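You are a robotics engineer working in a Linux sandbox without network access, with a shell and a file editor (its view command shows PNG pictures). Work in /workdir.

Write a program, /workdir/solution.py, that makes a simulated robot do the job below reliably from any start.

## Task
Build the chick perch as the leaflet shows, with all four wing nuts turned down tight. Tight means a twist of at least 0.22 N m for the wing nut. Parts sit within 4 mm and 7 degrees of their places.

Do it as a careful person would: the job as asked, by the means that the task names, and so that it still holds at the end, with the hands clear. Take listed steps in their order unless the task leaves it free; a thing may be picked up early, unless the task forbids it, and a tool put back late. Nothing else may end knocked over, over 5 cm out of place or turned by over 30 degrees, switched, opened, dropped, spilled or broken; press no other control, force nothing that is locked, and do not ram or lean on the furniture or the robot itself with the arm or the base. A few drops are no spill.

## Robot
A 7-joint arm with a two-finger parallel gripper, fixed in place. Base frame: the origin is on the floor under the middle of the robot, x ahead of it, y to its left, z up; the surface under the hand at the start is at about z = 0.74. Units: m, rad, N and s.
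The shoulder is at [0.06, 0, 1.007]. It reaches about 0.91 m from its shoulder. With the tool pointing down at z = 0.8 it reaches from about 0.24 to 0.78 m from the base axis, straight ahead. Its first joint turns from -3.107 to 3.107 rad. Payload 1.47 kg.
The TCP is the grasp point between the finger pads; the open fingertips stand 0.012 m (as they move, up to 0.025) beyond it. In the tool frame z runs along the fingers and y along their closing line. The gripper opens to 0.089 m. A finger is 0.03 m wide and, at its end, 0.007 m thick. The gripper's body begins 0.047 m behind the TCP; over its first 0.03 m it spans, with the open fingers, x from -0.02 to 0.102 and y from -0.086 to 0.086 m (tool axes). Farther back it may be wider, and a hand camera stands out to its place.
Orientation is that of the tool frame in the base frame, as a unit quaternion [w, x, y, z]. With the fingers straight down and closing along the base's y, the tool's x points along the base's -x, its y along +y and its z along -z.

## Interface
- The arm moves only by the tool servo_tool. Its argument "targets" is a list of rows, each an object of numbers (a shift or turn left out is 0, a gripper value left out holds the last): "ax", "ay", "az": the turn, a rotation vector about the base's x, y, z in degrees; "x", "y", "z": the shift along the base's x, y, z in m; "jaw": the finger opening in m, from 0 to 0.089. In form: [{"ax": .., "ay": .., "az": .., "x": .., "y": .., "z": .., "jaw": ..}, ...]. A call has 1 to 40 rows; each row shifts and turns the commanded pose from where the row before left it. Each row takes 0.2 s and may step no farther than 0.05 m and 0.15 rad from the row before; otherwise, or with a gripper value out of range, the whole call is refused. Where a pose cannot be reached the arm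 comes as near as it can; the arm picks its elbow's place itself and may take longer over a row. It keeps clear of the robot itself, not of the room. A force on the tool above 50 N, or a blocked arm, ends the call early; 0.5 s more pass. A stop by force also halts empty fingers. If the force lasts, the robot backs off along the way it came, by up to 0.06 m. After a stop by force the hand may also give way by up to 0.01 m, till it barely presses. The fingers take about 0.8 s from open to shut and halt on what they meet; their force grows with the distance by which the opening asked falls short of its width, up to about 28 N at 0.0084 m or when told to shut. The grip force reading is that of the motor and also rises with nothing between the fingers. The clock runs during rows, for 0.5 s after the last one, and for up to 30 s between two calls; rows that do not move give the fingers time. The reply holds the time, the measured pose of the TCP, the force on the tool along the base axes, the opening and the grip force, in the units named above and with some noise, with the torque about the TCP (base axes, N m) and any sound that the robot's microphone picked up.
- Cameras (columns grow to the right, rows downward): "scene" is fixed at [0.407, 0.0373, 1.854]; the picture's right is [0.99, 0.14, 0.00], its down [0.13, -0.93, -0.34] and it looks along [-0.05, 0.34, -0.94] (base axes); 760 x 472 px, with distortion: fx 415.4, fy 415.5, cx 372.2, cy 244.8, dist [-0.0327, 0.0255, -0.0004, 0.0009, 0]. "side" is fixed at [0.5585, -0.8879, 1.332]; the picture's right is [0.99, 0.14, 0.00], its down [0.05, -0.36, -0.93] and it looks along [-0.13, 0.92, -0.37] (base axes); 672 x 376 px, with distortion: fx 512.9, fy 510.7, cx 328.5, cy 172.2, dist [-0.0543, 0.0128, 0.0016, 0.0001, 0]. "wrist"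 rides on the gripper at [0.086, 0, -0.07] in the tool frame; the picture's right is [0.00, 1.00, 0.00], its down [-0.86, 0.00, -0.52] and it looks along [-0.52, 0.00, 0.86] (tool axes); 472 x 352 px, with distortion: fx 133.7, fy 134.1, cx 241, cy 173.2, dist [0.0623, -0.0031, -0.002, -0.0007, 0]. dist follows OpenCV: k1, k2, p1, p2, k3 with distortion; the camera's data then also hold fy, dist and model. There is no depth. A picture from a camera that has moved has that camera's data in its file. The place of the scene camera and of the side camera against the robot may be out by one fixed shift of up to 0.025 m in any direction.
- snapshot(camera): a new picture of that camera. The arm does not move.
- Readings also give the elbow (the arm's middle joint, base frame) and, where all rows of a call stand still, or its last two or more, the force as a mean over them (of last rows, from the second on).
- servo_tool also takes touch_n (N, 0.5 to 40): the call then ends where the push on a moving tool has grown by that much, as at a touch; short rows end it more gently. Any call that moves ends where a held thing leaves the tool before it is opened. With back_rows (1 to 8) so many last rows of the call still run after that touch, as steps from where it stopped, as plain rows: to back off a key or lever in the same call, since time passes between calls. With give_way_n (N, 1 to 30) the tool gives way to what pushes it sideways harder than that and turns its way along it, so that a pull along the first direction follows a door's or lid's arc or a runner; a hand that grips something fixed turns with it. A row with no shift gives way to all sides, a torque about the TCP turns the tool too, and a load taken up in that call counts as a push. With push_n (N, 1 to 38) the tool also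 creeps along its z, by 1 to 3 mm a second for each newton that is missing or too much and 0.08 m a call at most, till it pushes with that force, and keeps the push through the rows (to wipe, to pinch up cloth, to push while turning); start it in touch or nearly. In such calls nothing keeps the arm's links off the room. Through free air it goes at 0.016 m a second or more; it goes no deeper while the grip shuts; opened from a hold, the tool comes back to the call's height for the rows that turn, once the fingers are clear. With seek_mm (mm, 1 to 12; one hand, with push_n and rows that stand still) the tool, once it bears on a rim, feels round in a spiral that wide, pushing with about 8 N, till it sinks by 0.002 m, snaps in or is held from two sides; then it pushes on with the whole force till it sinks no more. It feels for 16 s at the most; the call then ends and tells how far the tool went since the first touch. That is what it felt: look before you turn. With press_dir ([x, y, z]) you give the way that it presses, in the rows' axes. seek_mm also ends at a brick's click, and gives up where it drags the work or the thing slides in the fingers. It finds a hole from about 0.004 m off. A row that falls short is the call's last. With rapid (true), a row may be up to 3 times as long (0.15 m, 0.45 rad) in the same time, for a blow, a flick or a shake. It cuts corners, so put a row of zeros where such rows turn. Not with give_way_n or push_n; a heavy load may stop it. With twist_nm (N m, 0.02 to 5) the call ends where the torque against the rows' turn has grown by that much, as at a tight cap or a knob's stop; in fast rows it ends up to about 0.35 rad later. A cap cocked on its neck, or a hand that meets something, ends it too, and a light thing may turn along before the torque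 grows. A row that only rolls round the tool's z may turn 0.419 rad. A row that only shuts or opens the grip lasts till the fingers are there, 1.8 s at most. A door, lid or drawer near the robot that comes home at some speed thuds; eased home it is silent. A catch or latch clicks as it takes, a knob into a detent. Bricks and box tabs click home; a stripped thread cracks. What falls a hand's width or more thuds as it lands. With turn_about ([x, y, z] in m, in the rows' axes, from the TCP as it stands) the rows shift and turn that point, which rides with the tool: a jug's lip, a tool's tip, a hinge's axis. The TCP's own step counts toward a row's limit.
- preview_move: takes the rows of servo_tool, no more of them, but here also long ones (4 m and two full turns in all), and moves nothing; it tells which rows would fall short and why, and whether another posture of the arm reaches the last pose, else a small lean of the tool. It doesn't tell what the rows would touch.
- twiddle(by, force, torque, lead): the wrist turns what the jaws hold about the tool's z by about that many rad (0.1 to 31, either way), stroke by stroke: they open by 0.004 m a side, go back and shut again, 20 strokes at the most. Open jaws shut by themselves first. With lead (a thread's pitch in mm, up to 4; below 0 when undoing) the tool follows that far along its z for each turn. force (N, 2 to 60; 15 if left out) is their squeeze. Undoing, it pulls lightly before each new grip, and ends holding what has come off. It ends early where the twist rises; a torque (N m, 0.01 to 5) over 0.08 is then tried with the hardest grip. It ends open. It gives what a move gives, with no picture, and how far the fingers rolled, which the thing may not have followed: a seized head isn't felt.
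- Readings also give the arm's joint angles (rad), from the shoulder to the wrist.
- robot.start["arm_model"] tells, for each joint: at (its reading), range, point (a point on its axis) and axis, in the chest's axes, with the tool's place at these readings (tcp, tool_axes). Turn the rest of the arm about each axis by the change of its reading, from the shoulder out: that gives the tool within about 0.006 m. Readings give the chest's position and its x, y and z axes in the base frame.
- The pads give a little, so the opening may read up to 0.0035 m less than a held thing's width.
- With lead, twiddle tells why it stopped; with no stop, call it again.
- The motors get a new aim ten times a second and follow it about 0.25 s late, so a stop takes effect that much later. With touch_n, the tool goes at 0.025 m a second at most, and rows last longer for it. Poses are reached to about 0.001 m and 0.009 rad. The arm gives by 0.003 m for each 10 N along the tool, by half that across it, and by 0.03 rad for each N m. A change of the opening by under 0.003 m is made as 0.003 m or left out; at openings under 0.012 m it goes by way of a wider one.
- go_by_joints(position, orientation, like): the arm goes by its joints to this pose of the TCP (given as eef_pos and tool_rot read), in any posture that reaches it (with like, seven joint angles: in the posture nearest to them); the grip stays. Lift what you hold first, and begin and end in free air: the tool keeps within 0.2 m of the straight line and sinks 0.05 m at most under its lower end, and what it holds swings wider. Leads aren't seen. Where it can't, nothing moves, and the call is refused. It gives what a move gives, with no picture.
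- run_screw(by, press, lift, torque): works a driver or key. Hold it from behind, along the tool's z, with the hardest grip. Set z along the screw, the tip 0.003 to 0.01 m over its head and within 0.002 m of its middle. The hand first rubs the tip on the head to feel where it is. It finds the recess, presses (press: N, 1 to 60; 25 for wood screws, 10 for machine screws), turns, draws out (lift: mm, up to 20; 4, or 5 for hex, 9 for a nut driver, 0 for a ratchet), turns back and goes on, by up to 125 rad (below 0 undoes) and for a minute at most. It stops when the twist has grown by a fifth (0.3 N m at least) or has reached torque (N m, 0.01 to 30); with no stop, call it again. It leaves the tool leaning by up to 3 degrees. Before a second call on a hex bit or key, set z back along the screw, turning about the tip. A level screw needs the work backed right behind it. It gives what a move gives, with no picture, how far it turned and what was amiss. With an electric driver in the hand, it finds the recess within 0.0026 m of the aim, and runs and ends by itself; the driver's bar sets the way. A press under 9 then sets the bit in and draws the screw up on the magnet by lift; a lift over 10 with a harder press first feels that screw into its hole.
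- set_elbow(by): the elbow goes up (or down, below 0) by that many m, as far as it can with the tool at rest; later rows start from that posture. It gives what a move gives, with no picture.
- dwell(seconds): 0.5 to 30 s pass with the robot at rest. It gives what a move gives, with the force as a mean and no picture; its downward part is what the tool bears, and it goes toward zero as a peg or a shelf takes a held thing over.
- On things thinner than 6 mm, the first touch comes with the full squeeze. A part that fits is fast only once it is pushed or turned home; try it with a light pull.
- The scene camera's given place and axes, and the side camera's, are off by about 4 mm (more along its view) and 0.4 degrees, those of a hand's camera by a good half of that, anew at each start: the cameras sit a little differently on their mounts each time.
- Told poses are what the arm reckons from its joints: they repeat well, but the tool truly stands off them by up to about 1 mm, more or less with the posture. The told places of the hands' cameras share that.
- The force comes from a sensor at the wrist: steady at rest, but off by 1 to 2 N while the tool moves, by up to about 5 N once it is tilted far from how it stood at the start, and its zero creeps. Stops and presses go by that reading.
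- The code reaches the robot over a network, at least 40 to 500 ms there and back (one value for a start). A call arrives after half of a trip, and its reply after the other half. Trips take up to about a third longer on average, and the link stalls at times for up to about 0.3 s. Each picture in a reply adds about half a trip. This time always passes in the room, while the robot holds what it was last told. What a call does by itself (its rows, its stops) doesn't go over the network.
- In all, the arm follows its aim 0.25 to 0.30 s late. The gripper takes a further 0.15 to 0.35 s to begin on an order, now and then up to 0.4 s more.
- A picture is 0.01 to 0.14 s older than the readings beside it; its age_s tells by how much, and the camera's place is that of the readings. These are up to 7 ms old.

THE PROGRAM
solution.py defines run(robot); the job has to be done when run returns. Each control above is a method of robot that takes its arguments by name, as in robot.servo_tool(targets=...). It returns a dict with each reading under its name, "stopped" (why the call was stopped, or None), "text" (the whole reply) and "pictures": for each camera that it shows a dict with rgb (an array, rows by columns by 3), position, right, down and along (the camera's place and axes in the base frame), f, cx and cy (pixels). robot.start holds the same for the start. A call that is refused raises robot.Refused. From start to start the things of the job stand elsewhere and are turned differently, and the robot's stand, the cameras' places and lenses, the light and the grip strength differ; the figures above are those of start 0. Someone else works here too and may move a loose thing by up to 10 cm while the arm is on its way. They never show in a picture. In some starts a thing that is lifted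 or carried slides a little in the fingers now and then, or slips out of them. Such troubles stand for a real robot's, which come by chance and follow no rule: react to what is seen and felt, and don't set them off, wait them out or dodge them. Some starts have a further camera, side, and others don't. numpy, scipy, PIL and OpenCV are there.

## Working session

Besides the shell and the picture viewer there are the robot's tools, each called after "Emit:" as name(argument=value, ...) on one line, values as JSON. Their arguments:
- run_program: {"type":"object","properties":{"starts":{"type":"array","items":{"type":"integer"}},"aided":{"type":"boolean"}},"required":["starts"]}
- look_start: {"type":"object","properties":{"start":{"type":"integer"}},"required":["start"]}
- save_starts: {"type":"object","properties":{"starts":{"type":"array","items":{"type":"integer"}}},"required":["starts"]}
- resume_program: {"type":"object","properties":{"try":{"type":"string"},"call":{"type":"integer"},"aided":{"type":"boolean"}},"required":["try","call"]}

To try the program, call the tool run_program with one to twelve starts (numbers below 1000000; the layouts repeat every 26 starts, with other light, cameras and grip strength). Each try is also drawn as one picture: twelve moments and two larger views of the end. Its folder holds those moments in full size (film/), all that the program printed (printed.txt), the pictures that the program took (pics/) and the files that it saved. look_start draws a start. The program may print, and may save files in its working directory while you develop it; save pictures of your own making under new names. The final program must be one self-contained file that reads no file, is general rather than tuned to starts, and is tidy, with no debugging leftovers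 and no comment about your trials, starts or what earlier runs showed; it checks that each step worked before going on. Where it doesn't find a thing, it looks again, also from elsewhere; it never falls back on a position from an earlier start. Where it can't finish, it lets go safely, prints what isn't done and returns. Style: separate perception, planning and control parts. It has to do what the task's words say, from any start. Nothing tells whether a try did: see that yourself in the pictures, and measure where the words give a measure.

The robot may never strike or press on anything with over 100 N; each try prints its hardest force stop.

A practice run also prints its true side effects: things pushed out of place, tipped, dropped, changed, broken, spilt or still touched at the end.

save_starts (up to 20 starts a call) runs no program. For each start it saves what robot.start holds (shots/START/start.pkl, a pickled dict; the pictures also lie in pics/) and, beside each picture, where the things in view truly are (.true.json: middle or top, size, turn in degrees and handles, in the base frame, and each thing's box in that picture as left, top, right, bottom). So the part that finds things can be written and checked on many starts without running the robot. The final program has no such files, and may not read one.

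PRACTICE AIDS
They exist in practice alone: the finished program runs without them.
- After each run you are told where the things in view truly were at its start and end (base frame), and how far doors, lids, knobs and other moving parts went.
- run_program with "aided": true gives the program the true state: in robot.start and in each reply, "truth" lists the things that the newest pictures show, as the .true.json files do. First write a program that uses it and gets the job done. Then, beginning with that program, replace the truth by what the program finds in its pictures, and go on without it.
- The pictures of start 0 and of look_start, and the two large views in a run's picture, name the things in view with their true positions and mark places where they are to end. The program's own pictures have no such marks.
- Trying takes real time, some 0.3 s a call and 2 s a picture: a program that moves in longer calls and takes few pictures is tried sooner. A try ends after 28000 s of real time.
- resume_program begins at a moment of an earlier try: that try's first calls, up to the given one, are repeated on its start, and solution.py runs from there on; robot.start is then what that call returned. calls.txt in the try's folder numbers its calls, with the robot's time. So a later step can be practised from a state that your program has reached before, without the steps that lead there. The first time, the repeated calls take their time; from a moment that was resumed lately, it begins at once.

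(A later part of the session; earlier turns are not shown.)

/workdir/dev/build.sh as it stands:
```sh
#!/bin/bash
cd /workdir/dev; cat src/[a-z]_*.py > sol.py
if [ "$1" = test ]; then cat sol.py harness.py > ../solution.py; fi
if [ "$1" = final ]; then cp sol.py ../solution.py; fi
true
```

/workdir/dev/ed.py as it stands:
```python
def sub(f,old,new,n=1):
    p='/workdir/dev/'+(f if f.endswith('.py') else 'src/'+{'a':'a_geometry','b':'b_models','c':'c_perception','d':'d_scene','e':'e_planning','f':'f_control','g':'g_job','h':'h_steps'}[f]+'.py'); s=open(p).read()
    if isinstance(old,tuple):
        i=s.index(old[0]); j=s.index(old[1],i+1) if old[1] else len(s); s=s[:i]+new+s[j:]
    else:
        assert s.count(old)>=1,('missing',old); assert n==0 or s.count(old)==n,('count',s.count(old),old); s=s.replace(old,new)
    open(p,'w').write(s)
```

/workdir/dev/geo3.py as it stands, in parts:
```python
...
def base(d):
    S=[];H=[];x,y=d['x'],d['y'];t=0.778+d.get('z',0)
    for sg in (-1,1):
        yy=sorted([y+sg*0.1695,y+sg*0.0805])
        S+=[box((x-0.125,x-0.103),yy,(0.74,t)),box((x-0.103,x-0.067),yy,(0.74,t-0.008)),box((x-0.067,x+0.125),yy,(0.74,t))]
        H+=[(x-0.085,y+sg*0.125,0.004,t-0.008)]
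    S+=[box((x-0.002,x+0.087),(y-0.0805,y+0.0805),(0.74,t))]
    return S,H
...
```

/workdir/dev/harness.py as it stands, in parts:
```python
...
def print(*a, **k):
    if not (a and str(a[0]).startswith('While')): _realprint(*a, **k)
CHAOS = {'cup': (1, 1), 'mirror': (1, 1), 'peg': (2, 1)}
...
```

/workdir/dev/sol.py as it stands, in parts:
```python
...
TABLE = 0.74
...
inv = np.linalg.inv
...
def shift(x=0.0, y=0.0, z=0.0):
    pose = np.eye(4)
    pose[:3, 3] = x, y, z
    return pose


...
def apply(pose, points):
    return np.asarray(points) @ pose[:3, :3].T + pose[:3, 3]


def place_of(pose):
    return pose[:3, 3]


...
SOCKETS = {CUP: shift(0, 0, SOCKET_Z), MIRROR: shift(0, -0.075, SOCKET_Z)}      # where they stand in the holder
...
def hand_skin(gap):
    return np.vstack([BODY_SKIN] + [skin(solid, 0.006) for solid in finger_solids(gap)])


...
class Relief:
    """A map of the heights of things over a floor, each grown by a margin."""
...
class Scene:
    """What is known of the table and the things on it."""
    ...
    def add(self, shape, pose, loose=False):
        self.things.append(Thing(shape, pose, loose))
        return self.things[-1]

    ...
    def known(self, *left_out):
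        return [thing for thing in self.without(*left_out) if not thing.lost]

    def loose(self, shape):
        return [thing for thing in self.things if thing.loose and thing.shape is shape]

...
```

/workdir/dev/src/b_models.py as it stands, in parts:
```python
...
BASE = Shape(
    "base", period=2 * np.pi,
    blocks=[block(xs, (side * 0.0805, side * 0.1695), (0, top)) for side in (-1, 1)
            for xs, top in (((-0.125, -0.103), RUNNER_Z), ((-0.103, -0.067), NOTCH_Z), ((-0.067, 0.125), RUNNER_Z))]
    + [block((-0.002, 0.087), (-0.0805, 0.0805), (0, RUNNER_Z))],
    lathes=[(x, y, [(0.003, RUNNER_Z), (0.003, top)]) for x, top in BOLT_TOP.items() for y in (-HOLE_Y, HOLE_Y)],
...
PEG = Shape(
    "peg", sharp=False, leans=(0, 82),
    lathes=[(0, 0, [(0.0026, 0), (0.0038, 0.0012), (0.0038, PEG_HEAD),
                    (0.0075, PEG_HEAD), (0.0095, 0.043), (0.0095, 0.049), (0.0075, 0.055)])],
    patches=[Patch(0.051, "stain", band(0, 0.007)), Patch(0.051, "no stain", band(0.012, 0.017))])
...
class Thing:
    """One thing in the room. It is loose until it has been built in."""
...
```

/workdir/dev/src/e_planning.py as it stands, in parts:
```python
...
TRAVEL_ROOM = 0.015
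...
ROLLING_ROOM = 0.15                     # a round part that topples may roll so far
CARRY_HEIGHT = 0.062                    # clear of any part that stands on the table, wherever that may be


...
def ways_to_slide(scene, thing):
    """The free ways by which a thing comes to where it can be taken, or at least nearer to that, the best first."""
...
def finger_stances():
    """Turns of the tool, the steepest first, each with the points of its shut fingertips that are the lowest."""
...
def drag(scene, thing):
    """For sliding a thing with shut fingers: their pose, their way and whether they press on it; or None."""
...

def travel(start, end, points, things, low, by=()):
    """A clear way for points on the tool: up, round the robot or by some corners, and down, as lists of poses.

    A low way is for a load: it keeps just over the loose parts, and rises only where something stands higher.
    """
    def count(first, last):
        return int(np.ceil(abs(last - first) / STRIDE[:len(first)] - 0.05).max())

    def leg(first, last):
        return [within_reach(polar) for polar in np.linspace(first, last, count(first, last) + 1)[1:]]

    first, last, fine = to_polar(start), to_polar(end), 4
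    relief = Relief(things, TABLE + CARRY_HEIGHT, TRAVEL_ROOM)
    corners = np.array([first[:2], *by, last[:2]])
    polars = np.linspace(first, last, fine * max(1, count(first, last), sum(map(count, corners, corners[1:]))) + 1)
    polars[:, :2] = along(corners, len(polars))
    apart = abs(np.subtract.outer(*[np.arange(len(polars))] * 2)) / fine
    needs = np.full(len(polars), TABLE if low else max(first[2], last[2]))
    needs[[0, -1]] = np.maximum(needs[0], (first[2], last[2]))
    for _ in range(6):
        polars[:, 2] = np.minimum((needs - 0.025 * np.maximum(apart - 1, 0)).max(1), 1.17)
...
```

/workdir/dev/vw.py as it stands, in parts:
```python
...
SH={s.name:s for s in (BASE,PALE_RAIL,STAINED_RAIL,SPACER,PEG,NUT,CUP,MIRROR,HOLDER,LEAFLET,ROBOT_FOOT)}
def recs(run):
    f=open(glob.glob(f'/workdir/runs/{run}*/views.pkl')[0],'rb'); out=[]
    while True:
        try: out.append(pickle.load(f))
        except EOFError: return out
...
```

```bash
cd /workdir/runs; for s in 470 472 473 474 475 476 477; do echo "== $s"; awk '/CHAOS cup/{p=1} p&&/servo/{print substr($0,1,95); n++} n>=1{exit}' 061_start$s/log.txt; awk '/CHAOS cup/{p=1} p&&/SEARCH cup/{print substr($0,1,100); exit}' 061_start$s/log.txt; done; python3 - <<'EOF'
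import sys; sys.path.insert(0,'/workdir/dev')
import pickle,glob,numpy as np
EOF
grep -h "CHAOS cup" 061*/log.txt | tr '\n' ' '; sed -n '/^CUP = /,/^MIRROR/p;/^HOLDER = /,/^LEAFLET/p' ../dev/src/b_models.py; sed -n '/^class Relief/,$p' ../dev/src/b_models.py
```

```text
== 470
      #554 servo 31 [-318.6  125.6   88.7   89.8]   -> [493.6 241.7 852.4] F [0.13, 0.68, 0.23]
    SEARCH cup score 0.09 at [407.7 329.5 865.6] lean 143 notruth
== 472
      #670 servo 32 [-135.1  315.1   88.7   90.1]   -> [449.5  77.9 927.7] F [0.38, 0.45, -0.46
    SEARCH cup score 0.68 at [353.   36.3 757.6] lean 46 err[ 1.  -1.7 -0.4] yaw0.0 tilt48
== 473
      #916 servo 35 [-136.3  313.8   89.7   89.8]   -> [335.3  93.2 853.4] F [-1.43, -1.19, -1.
    SEARCH cup score 0.79 at [318.2  62.2 760.5] lean 0 err[-0.8 -0.8 -1.5] yaw0.0 tilt2
== 474
      #583 servo 34 [-136.5  313.7   90.    89.4]   -> [ 540.6 -232.1  852.7] F [-1.09, 0.89, 0
    SEARCH cup score 0.50 at [ 571.7 -257.5  784.8] lean 0 err[ 2.7 -3.5 -7.2] yaw0.0 tilt19
== 475
      #730 servo 33 [-135.   315.5   89.2   89.7]   -> [439.5 -50.7 852.5] F [0.41, 0.32, 0.01]
    SEARCH cup score 0.59 at [ 501.9 -124.2  761.3] lean 84 err[-0.1 -0.2  0.3] yaw0.0 tilt85
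== 476
      #557 servo 31 [-317.5  128.2   89.8   90.1]   -> [366.7 177.3 856.8] F [0.26, 0.27, 0.11]
    SEARCH cup score 0.10 at [396.  313.3 862.7] lean 84 notruth
== 477
      #590 servo 30 [-135.6  314.4   89.9   89.9]   -> [385.6  95.8 853.8] F [0.24, -0.52, -0.6
    SEARCH cup score 0.08 at [515.9 175.5 866.1] lean 95 notruth
!! CHAOS cup 4 31 !! CHAOS cup 26 32 !! CHAOS cup 21 35 !! CHAOS cup 1 34 !! CHAOS cup 5 33 !! CHAOS cup 14 31 !! CHAOS cup 15 30 CUP = Shape(
    "cup", sharp=False, leans=(0, 48, 85, 180),
    lathes=[(0, 0, [(0.005, 0), (0.005, STUB), (0.019, STUB), (0.0203, 0.025), (0.0217, 0.034), (0.023, 0.043),
                    (0.021, 0.043), (0.02, 0.036)])],
    patches=[Patch(0.04, "red", band(0, 0.02)), Patch(0.04, "no red", band(0.026, 0.032))])
MIRROR = Shape(                         # its rounded corners make it look a little narrower than it is
HOLDER = Shape(
    "holder", period=2 * np.pi, blocks=[block((-0.026, 0.026), (-0.1, 0.138), (0, 0.04))],
    patches=[*(Patch(SOCKET_Z + patch.height, patch.cue, patch.region) for patch in CUP.patches),
             Patch(SOCKET_Z + MIRROR.height, "yellow", lambda x, y: (abs(x) < 0.025) & (abs(y + 0.075) < 0.005)),
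             Patch(0.04, "no cloth", lambda x, y: (abs(x) < 0.02) & (abs(y - 0.08) < 0.05))])
LEAFLET = Shape(                                                                 # about the middle of its foot
class Relief:
    """A map of the heights of things over a floor, each grown by a margin."""

    CELL, REACH = 0.003, 1.3

    def __init__(self, things, floor=TABLE, margin=0.0):
        self.heights = np.full([int(2 * self.REACH / self.CELL)] * 2, floor, np.float32)
        solids = [apply(thing.pose, points) for thing in things for points in thing.shape.skins]
        for points in sorted(solids, key=lambda points: points[:, 2].max()):
            outline, top = cv2.convexHull(self.cells(points)), max(floor, points[:, 2].max() + margin)
            cv2.fillConvexPoly(self.heights, outline, top)
            if margin:
                cv2.polylines(self.heights, [outline], True, top, 2 * round(margin / self.CELL))

    def cells(self, points):
        return np.round((points[..., :2] + self.REACH) / self.CELL).astype(np.int32).clip(0, len(self.heights) - 1)

    def lack(self, points):
        """How far each point would have to rise to be clear."""
        cells = self.cells(points)
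        return self.heights[cells[..., 1], cells[..., 0]] - points[..., 2]
```

```bash
cd /workdir/runs; python3 - <<'EOF'
import glob,re,collections
C=collections.Counter(); M=collections.Counter(); n=0; S=collections.defaultdict(set)
for f in sorted(glob.glob('0[3-6]*/log.txt')):
    t=open(f).read()
    if 'set_spacer' not in t or 'survey' not in t: continue
    n+=1; chaos=False
    for l in t.split('\n'):
        if l.startswith('!! CHAOS'): chaos=True
        m=re.match(r'!! SETBACK the (.*) slipped out',l)
        if m:
            if not chaos: C[m[1]]+=1; S[m[1]].add(f[:3]+'_'+f.split('start')[1].split('/')[0])
            chaos=False
print(n,C); print({k:sorted(v) for k,v in S.items() if k!='wing nut'})
EOF
cd ../dev; OMP_NUM_THREADS=1 python3 vw.py 061_start471 91 92; sed -n '/^def drag(/,/^def way_in/p' src/e_planning.py
```

```text
105 Counter({'wing nut': 39, 'stained rail': 9, 'spacer': 8, 'peg': 4, 'mirror': 2, 'pale rail': 1, 'cup': 1})
{'stained rail': ['030_169', '040_1008', '043_241', '046_262', '046_265', '046_281', '047_391', '050_416'], 'peg': ['033_223', '038_228', '048_400', '048_405'], 'mirror': ['040_1039', '048_405'], 'spacer': ['045_264', '046_268', '046_281', '047_393', '048_398', '048_400', '048_401'], 'pale rail': ['046_261'], 'cup': ['057_539']}
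def drag(scene, thing):
    """For sliding a thing with shut fingers: their pose, their way and whether they press on it; or None."""
    things, fingers = scene.known(thing), hand_skin(0.0)
    points, stances = apply(thing.pose, thing.shape.skin), finger_stances()

    def clear(poses, obstacles, grounded=False):
        return all(in_reach(pose) and room(pose, fingers, obstacles, grounded) > 2 * TIGHT for pose in poses)

    @lru_cache(maxsize=None)
    def accessible(entries, past_it):
        outer, *inner = way_in(tool := np.reshape(entries, (4, 4)))
        return clear([tool, *inner[::-1]], things + [thing] * past_it) and clear([outer], things, grounded=True)

    for placing, way, stance in product((behind, on_top), ways_to_slide(scene, thing), stances):
        tool = placing(points, way, *stance)
        if (accessible(tuple(tool.flat), placing is behind)
                and clear((stage @ tool for stage in stages(way)), things)
                and accessible(tuple((shift(*way) @ tool).flat), False)):
            return tool, way, placing is on_top
    return None


def way_in(tool):
```

View /workdir/v/a.png

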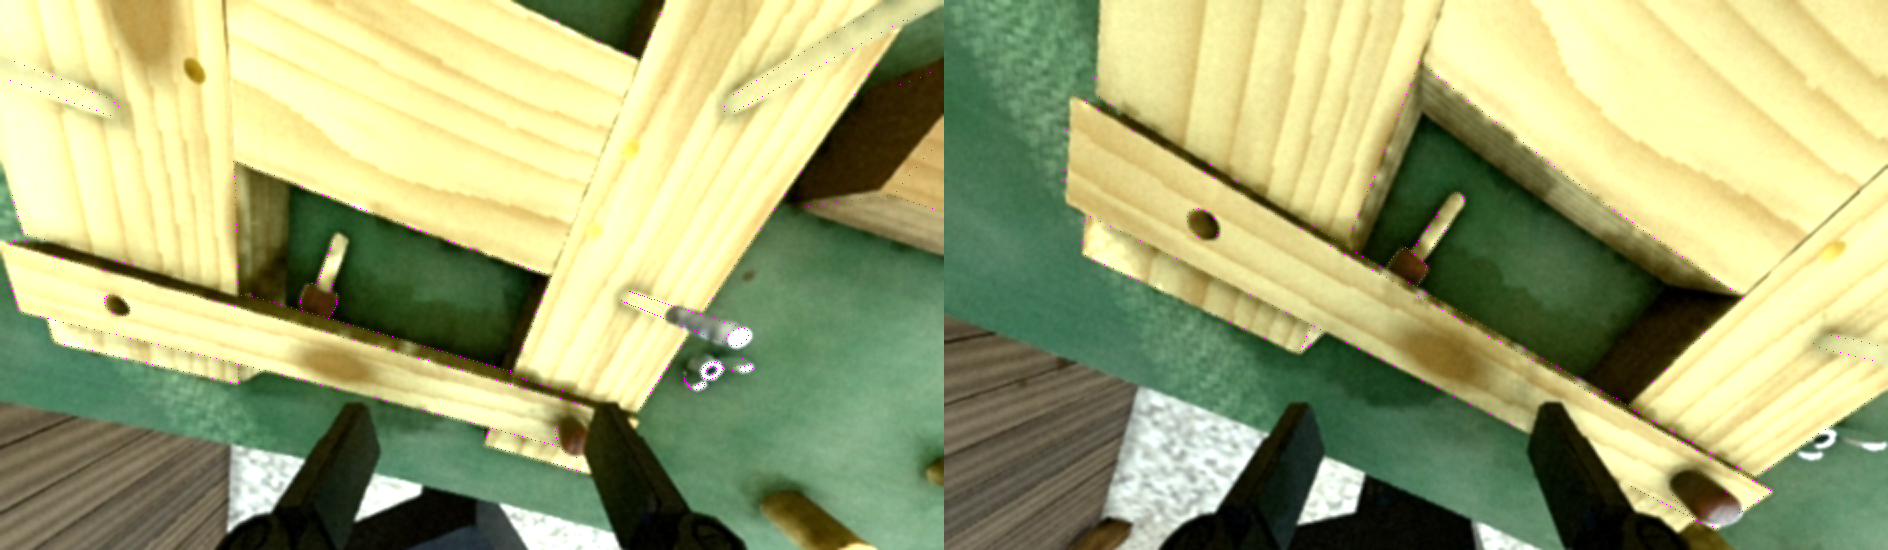

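```bash
cd /workdir/dev; sed -n '/^def stages/,/^def drag(/p' src/e_planning.py; cat > t_pocket.py <<'EOF'
from vw import *
import time
def scene_of(run, i=-1):
    r=recs(run)[i]; sc=Scene(); sc.things=[Thing(SH[n],p,l) for n,p,l in r['things']]
    sc.base=next(t for t in sc.things if t.shape is BASE); sc.table=(sc.base.pose@shift(0.03,-0.1,0),np.array([0.27,0.6])); return sc,r
if __name__=='__main__':
    sc,r=scene_of('061_start471'); peg=sc.loose(PEG)[0]; peg.astray=True
    print(apply(inv(sc.base.pose),apply(peg.pose,[[0,0,0],[0,0,PEG.height]])).round(4))
    t=time.time(); ways=list(ways_to_slide(sc,peg)); print(len(ways),time.time()-t,[(sc.base.pose[:3,:3].T@w*1e3).round()[:2].tolist() for w in ways])
EOF
OMP_NUM_THREADS=1 python3 t_pocket.py; sed -n '/^BASE = /,/^PALE/p' src/b_models.py
```

```text
def stages(way):
    """Shifts closely spaced along a way, from its end back to its start."""
    return [shift(*share * way) for share in np.linspace(1, 0, int(norm(way) / 0.014) + 2)]


def ways_to_slide(scene, thing):
    """The free ways by which a thing comes to where it can be taken, or at least nearer to that, the best first."""
    things, core = scene.known(thing), apply(thing.pose, thing.shape.core)
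    tops, foot = tops_of(things), np.r_[thing.middle[:2], core[:, 2].min()]

    def passable(way):
        swept = np.vstack([apply(stage, core) for stage in stages(way)]) + 0.002 * UP
        return scene.within_table(foot + way) > 0.05 and distances(swept, things, grounded=False).min() > 0

    def openness(way):
        beyond = max(0.0, norm((foot + way - SHOULDER)[:2]) - EASY_REACH)
        return elbow_room((foot + way)[None], tops) - beyond - 0.1 * norm(way)

    def worth(way):
        """It may turn as it slides, so each of several turns in which it could be taken counts."""
        ends = (Thing(thing.shape, shift(*way) @ turned_about(thing.pose, foot, twist * UP)) for twist in (-1, 0, 1))
        return sum(any(grasps(end, ROUGH_HOLDS[end.shape], things)) for end in ends) + openness(way) - openness(0 * UP)

    ways = (length * turn(z=bearing * DEG)[:3, 0] for length, bearing in product((0.035, 0.06, 0.1), ALL_ROUND))
    rated = sorted(((worth(way), way) for way in ways if passable(way)), key=lambda pair: -pair[0])
    return [way for value, way in rated if value > 0]


def finger_stances():
    """Turns of the tool, the steepest first, each with the points of its shut fingertips that are the lowest."""
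    stances = []
    for tilt, lean, heading in product((0, 12, -12, 25, -25, 40, -40, 52, -52), (0, 20, -20, 40, -40), ALL_ROUND):
        tool = hand_down((0, 0, 0), heading * DEG) @ turn(x=lean * DEG) @ turn(y=tilt * DEG)
        if tool[2, 2] < -0.55:
            fingers = apply(tool, hand_skin(0.0)[len(BODY_SKIN):])
            stances.append((tool, fingers[fingers[:, 2] < fingers[:, 2].min() + 0.012]))
    return sorted(stances, key=lambda stance: stance[0][2, 2])


def behind(points, way, tool, tips):
    """The tool, moved so that its fingertips stand just behind some points and just over the lowest of them."""
    axes = turn(z=np.arctan2(way[1], way[0]))[:3, :3]
    points, tips = points @ axes, tips @ axes
    return shift(*axes @ [points[:, 0].min() - tips[:, 0].max() - 0.004, points[:, 1].mean() - tips[:, 1].mean(),
                          points[:, 2].min() - tips[:, 2].min() + 0.003]) @ tool


def on_top(points, _, tool, tips):
    """The tool, moved so that its fingertips rest on the highest of some points."""
    top, tip = (rows[abs(rows[:, 2] - end) < 0.002].mean(0) for rows, end in ((points, points[:, 2].max()),
                                                                              (tips, tips[:, 2].min())))
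    return shift(*top - tip) @ tool


def drag(scene, thing):
[[-0.0217  0.047   0.0043]
 [-0.0755  0.0553  0.0123]]
14 32.41323208808899 [[-100.0, -0.0], [18.0, -30.0], [-97.0, -26.0], [16.0, -58.0], [-87.0, -50.0], [-97.0, 26.0], [-71.0, -71.0], [9.0, -34.0], [0.0, -35.0], [0.0, -60.0], [-60.0, -0.0], [-58.0, -16.0], [-52.0, -30.0], [-50.0, -87.0]]
BASE = Shape(
    "base", period=2 * np.pi,
    blocks=[block(xs, (side * 0.0805, side * 0.1695), (0, top)) for side in (-1, 1)
            for xs, top in (((-0.125, -0.103), RUNNER_Z), ((-0.103, -0.067), NOTCH_Z), ((-0.067, 0.125), RUNNER_Z))]
    + [block((-0.002, 0.087), (-0.0805, 0.0805), (0, RUNNER_Z))],
    lathes=[(x, y, [(0.003, RUNNER_Z), (0.003, top)]) for x, top in BOLT_TOP.items() for y in (-HOLE_Y, HOLE_Y)],
    holes=[(NOTCH_X, y, NOTCH_Z, 0.004) for y in (-HOLE_Y, HOLE_Y)],
    patches=[Patch(RUNNER_Z, "pale", strips(0, 0.12, 0.085, 0.165)),
             Patch(RUNNER_Z, "pale", area(0.003, 0.082, 0.08)),
             Patch(RUNNER_Z, "no pale", area(-0.125, -0.008, 0.075)),
             Patch(RUNNER_Z, "no pale", area(0.093, 0.125, 0.075)),
             Patch(RUNNER_Z, "no pale", strips(0.13, 0.15, 0.085, 0.165))])
PALE_RAIL = rail("pale rail", "pale")
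```

```bash
cd /workdir/dev; cp -r src src_bak11; cat > e1.py <<'EOF'
from ed import sub
sub('e', '''    """For sliding a thing with shut fingers: their pose, their way and whether they press on it; or None."""
    things, fingers = scene.known(thing), hand_skin(0.0)
    points, stances = apply(thing.pose, thing.shape.skin), finger_stances()
''', '''    """For sliding a thing with shut fingers: their pose, their way and whether they press on it; or None.

    Where they cannot get at the whole of it, they work on one of its ends.
    """
    things, fingers, stances = scene.known(thing), hand_skin(0.0), finger_stances()
    skin = thing.shape.skin
    lengthwise = (skin - thing.shape.middle)[:, np.argmax(np.ptp(skin, axis=0))]
    stretches = [apply(thing.pose, rows) for rows in (skin, skin[lengthwise < 0], skin[lengthwise > 0])]
''')
sub('e', '''    for placing, way, stance in product((behind, on_top), ways_to_slide(scene, thing), stances):
''', '''    for points, placing, way, stance in product(stretches, (behind, on_top), ways_to_slide(scene, thing), stances):
''')
sub('e', '''CARRY_HEIGHT = 0.062                    # clear of any part that stands on the table, wherever that may be
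''', '''HEADROOM = 0.012                        # over the table, and over the parts that may stand on it
''')
sub('e', '''def travel(start, end''', '''def carrying_height(things):
    """The least height that is clear of the loose parts on the table, wherever someone may have put them."""
    heights = [thing.shape.height for thing in things if thing.loose and (thing.astray or thing.shape not in SOCKETS)]
    return TABLE + max(heights, default=0.0) + HEADROOM


def travel(start, end''')
sub('e', "Relief(things, TABLE + CARRY_HEIGHT, TRAVEL_ROOM)", "Relief(things, carrying_height(things), TRAVEL_ROOM)")
EOF
python3 e1.py; grep -n "CARRY_HEIGHT" src/*; ./build.sh; cat >> t_pocket.py <<'EOF'
    t=time.time(); d=drag(sc,peg); print(time.time()-t, d and (apply(inv(sc.base.pose),place_of(d[0])).round(3),(sc.base.pose[:3,:3].T@d[0][:3,:3]).round(2),(sc.base.pose[:3,:3].T@d[1]).round(3),d[2]))
    print({s.name:round(s.height,4) for s in SH.values()})
EOF
sed -i 's/^    t=time.time(); ways=.*//' t_pocket.py; OMP_NUM_THREADS=1 python3 t_pocket.py; sed -n '/^ROUGH_HOLDS/,/^RIGHTING/p' src/e_planning.py
```

```text
[[-0.0217  0.047   0.0043]
 [-0.0755  0.0553  0.0123]]
133.00584983825684 (array([-0.04 ,  0.05 ,  0.034]), array([[ 0.71, -0.71,  0.  ],
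       [-0.71, -0.71, -0.  ],
       [ 0.  , -0.  , -1.  ]]), array([ 0.018, -0.03 ,  0.   ]), True)
{'base': np.float64(0.1528), 'pale rail': np.float64(0.019), 'stained rail': np.float64(0.019), 'spacer': np.float64(0.045), 'peg': np.float64(0.055), 'wing nut': np.float64(0.0204), 'cup': np.float64(0.043), 'mirror': np.float64(0.087), 'holder': np.float64(0.04), 'leaflet': np.float64(0.27), 'robot': np.float64(0.33)}
ROUGH_HOLDS = {                         # good enough for moving a part to a better place, or standing it up
    **dict.fromkeys(RAILS, [
        RAIL_HOLD._replace(stations=RAIL_STATIONS),
        Hold(RAIL_Z / 2, ALONG, (0, 15, -15), (-0.005, -0.009), stations=RAIL_STATIONS, sides=(90, -90)),
        Hold(RAIL_Z / 2, ALONG, (0, 15, -15), (0.008,), stations=RAIL_STATIONS, sides=(30, -30))]),
    SPACER: [*HOLDS[SPACER],
             Hold(0.034, ACROSS, STEEP_TILTS, (0.012, 0.008, 0.005), (0.0, -0.006)),
             Hold(SPACER_Z / 2, ALONG, (*TILTS, -42), (0.008, 0.004), (0.0, -0.008, 0.008), skews=SKEWS[:3],
                  sides=(90, -90))],
    PEG: [*HOLDS[PEG],
          Hold(0.046, ACROSS, STEEP_TILTS, (0.006, 0.0045, 0.003), (0.0, -0.006, -0.011, 0.008)),
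          Hold(0.012, ACROSS, (90, -90, 70, -70), (0.003,), (0.0, -0.006, 0.006))],
    NUT: [Hold(0.008, ALONG, TILTS, (0.005, 0.002), (0.0, -0.008, 0.008), skews=SKEWS[:3]),
          Hold(0.017, ALONG, TILTS, (0.005,), (0.0, -0.009, 0.009), (-0.012, 0.012), SKEWS),
          Hold(0.016, ACROSS, TILTS, (0.006, 0.003), (0.0, -0.008, 0.008), skews=SKEWS[:3]),
          Hold(0.014, ACROSS, STEEP_TILTS + OVERTURNED_TILTS, (0.004, 0.003), (0.0, -0.0125, 0.0125)),
          Hold(0.005, ALONG, (180, 160, -160), (0.005,), (0.0, -0.008, 0.008), skews=SKEWS[:3]),
          Hold(0.005, ALONG, (0, 20, -20), (0.003, 0.0), (0.0, -0.008, 0.008), sides=(100, -100))],
    CUP: [*HOLDS[CUP],
          Hold(0.033, ACROSS, STEEP_TILTS + OVERTURNED_TILTS, (0.01, 0.006), (0.0, -0.006, 0.006)),
          Hold(0.022, ALL_ROUND, (135, -135, 128, -128, 180, 160, -160), (0.008, 0.004), (0.0, -0.006, 0.006))],
    MIRROR: [*HOLDS[MIRROR],
             Hold(0.06, ACROSS, STEEP_TILTS, (0.004, 0.0015), (0.0, -0.014, 0.014)),
             Hold(0.03, ACROSS, STEEP_TILTS, (0.004, 0.0015), (0.0, -0.014, 0.014)),
             Hold(0.05, ALONG, (90, -90, 70, -70), (0.0, -0.01))],
}
RIGHTING = 46                           # degrees of lean from which a part that is let go comes to stand by itself
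```

```bash
cd /workdir/dev; ls; cat build.sh; wc -l src/*.py sol.py; grep -n "CHAOS" harness.py; awk 'length>120{print FILENAME": "FNR}' src/*.py
```

```text
a1.out
a1.py
a2.out
au.py
build.sh
c1.py
c2.py
c3.py
cal.pkl
cl.sh
core0.py
d1.py
d10.py
d11.py
d12.py
d13.py
d14.py
d15.py
d16.py
d17.py
d18.py
d19.py
d2.py
d20.py
d21.py
d22.py
d23.py
d24.py
d25.py
d26.py
d27.py
d28.py
d29.py
d3.py
d30.py
d31.py
d32.py
d33.py
d34.py
d35.py
d36.py
d37.py
d38.py
d39.py
d4.py
d5.py
d6.out
d6.py
d7.py
d8.py
d9.py
d9b.py
drop_h.py
e1.py
e2.py
e3.py
e4.py
e5.py
ed.py
ev.sh
ev1.py
ev2.py
found.pkl
fs.py
fs2.py
fs3.py
fs4.py
geo1.py
geo2.py
geo3.py
h1.py
h2.py
harness.py
held.pkl
held2.pkl
hs.py
hunts.pkl
lay.py
lg.sh
mkh.py
mkrail.py
mkres.py
mksc.py
o1.txt
o2.txt
o_040_start1036.txt
o_040_start230.txt
p1.npy
pegres.pkl
pegs.pkl
pl1.py
pl2.py
plugs.pkl
px.pkl
px2.pkl
q1.py
r1.py
r2.py
r3.py
railres.pkl
scenes.pkl
sm.py
sol.py
src
src_bak1
src_bak10
src_bak11
src_bak2
src_bak3
src_bak4
src_bak5
src_bak6
src_bak7
src_bak8
src_bak9
t.py
t1.py
t2.py
t3.py
t4.py
t5.py
t6.py
t7.py
t8.py
t9.py
t_pocket.py
util.py
vis.py
vw.py
xlib.py
#!/bin/bash
cd /workdir/dev; cat src/[a-z]_*.py > sol.py
if [ "$1" = test ]; then cat sol.py harness.py > ../solution.py; fi
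if [ "$1" = final ]; then cp sol.py ../solution.py; fi
true
   136 src/a_geometry.py
   315 src/b_models.py
   466 src/c_perception.py
   236 src/d_scene.py
   453 src/e_planning.py
   118 src/f_control.py
   332 src/g_job.py
   296 src/h_steps.py
  2352 sol.py
  4704 total
20:CHAOS = {'cup': (1, 1), 'mirror': (1, 1), 'peg': (2, 1)}
24:    if not CHAOS or name != 'servo_tool' or not b or not b.held or len(kw) > 1 or len(kw['targets']) < 9: return None
27:        _C['plan'] = {k: set(_C['rng'].permutation(n)[:m]) for k, (n, m) in CHAOS.items()}
33:    L('!! CHAOS', nm, k, len(rows)); print('drop', nm)
```

```bash
cd /workdir/dev; diff -ru src_bak11 src | head -200
```

```text
diff -ru src_bak11/e_planning.py src/e_planning.py
--- src_bak11/e_planning.py	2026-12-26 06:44:17.167706181 +0000
+++ src/e_planning.py	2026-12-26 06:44:17.187653855 +0000
@@ -71,7 +71,7 @@
 RING = ((-0.145, 0), (-0.145, -0.2), (FRONT_X, -0.225), (REAR_X, -0.225), (0.17, -0.2),     # points round the base
         (0.17, 0), (0.17, 0.2), (REAR_X, 0.225), (FRONT_X, 0.225), (-0.145, 0.2))
 ROLLING_ROOM = 0.15                     # a round part that topples may roll so far
-CARRY_HEIGHT = 0.062                    # clear of any part that stands on the table, wherever that may be
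+HEADROOM = 0.012                        # over the table, and over the parts that may stand on it
 
 
 def stretch(tool):
@@ -292,9 +292,14 @@
 
 
 def drag(scene, thing):
-    """For sliding a thing with shut fingers: their pose, their way and whether they press on it; or None."""
-    things, fingers = scene.known(thing), hand_skin(0.0)
-    points, stances = apply(thing.pose, thing.shape.skin), finger_stances()
+    """For sliding a thing with shut fingers: their pose, their way and whether they press on it; or None.
+
+    Where they cannot get at the whole of it, they work on one of its ends.
+    """
+    things, fingers, stances = scene.known(thing), hand_skin(0.0), finger_stances()
+    skin = thing.shape.skin
+    lengthwise = (skin - thing.shape.middle)[:, np.argmax(np.ptp(skin, axis=0))]
+    stretches = [apply(thing.pose, rows) for rows in (skin, skin[lengthwise < 0], skin[lengthwise > 0])]
 
     def clear(poses, obstacles, grounded=False):
         return all(in_reach(pose) and room(pose, fingers, obstacles, grounded) > 2 * TIGHT for pose in poses)
@@ -304,7 +309,7 @@
         outer, *inner = way_in(tool := np.reshape(entries, (4, 4)))
         return clear([tool, *inner[::-1]], things + [thing] * past_it) and clear([outer], things, grounded=True)
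 
-    for placing, way, stance in product((behind, on_top), ways_to_slide(scene, thing), stances):
+    for points, placing, way, stance in product(stretches, (behind, on_top), ways_to_slide(scene, thing), stances):
         tool = placing(points, way, *stance)
         if (accessible(tuple(tool.flat), placing is behind)
                 and clear((stage @ tool for stage in stages(way)), things)
@@ -342,6 +347,12 @@
                 for count, entry, sense in product(range(6 if rails else 1), range(len(ring)), (1, -1))), key=harm)
 
 
+def carrying_height(things):
+    """The least height that is clear of the loose parts on the table, wherever someone may have put them."""
+    heights = [thing.shape.height for thing in things if thing.loose and (thing.astray or thing.shape not in SOCKETS)]
+    return TABLE + max(heights, default=0.0) + HEADROOM
+
+
 def travel(start, end, points, things, low, by=()):
     """A clear way for points on the tool: up, round the robot or by some corners, and down, as lists of poses.
 
@@ -354,7 +365,7 @@
         return [within_reach(polar) for polar in np.linspace(first, last, count(first, last) + 1)[1:]]
 
     first, last, fine = to_polar(start), to_polar(end), 4
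-    relief = Relief(things, TABLE + CARRY_HEIGHT, TRAVEL_ROOM)
+    relief = Relief(things, carrying_height(things), TRAVEL_ROOM)
     corners = np.array([first[:2], *by, last[:2]])
     polars = np.linspace(first, last, fine * max(1, count(first, last), sum(map(count, corners, corners[1:]))) + 1)
     polars[:, :2] = along(corners, len(polars))
```

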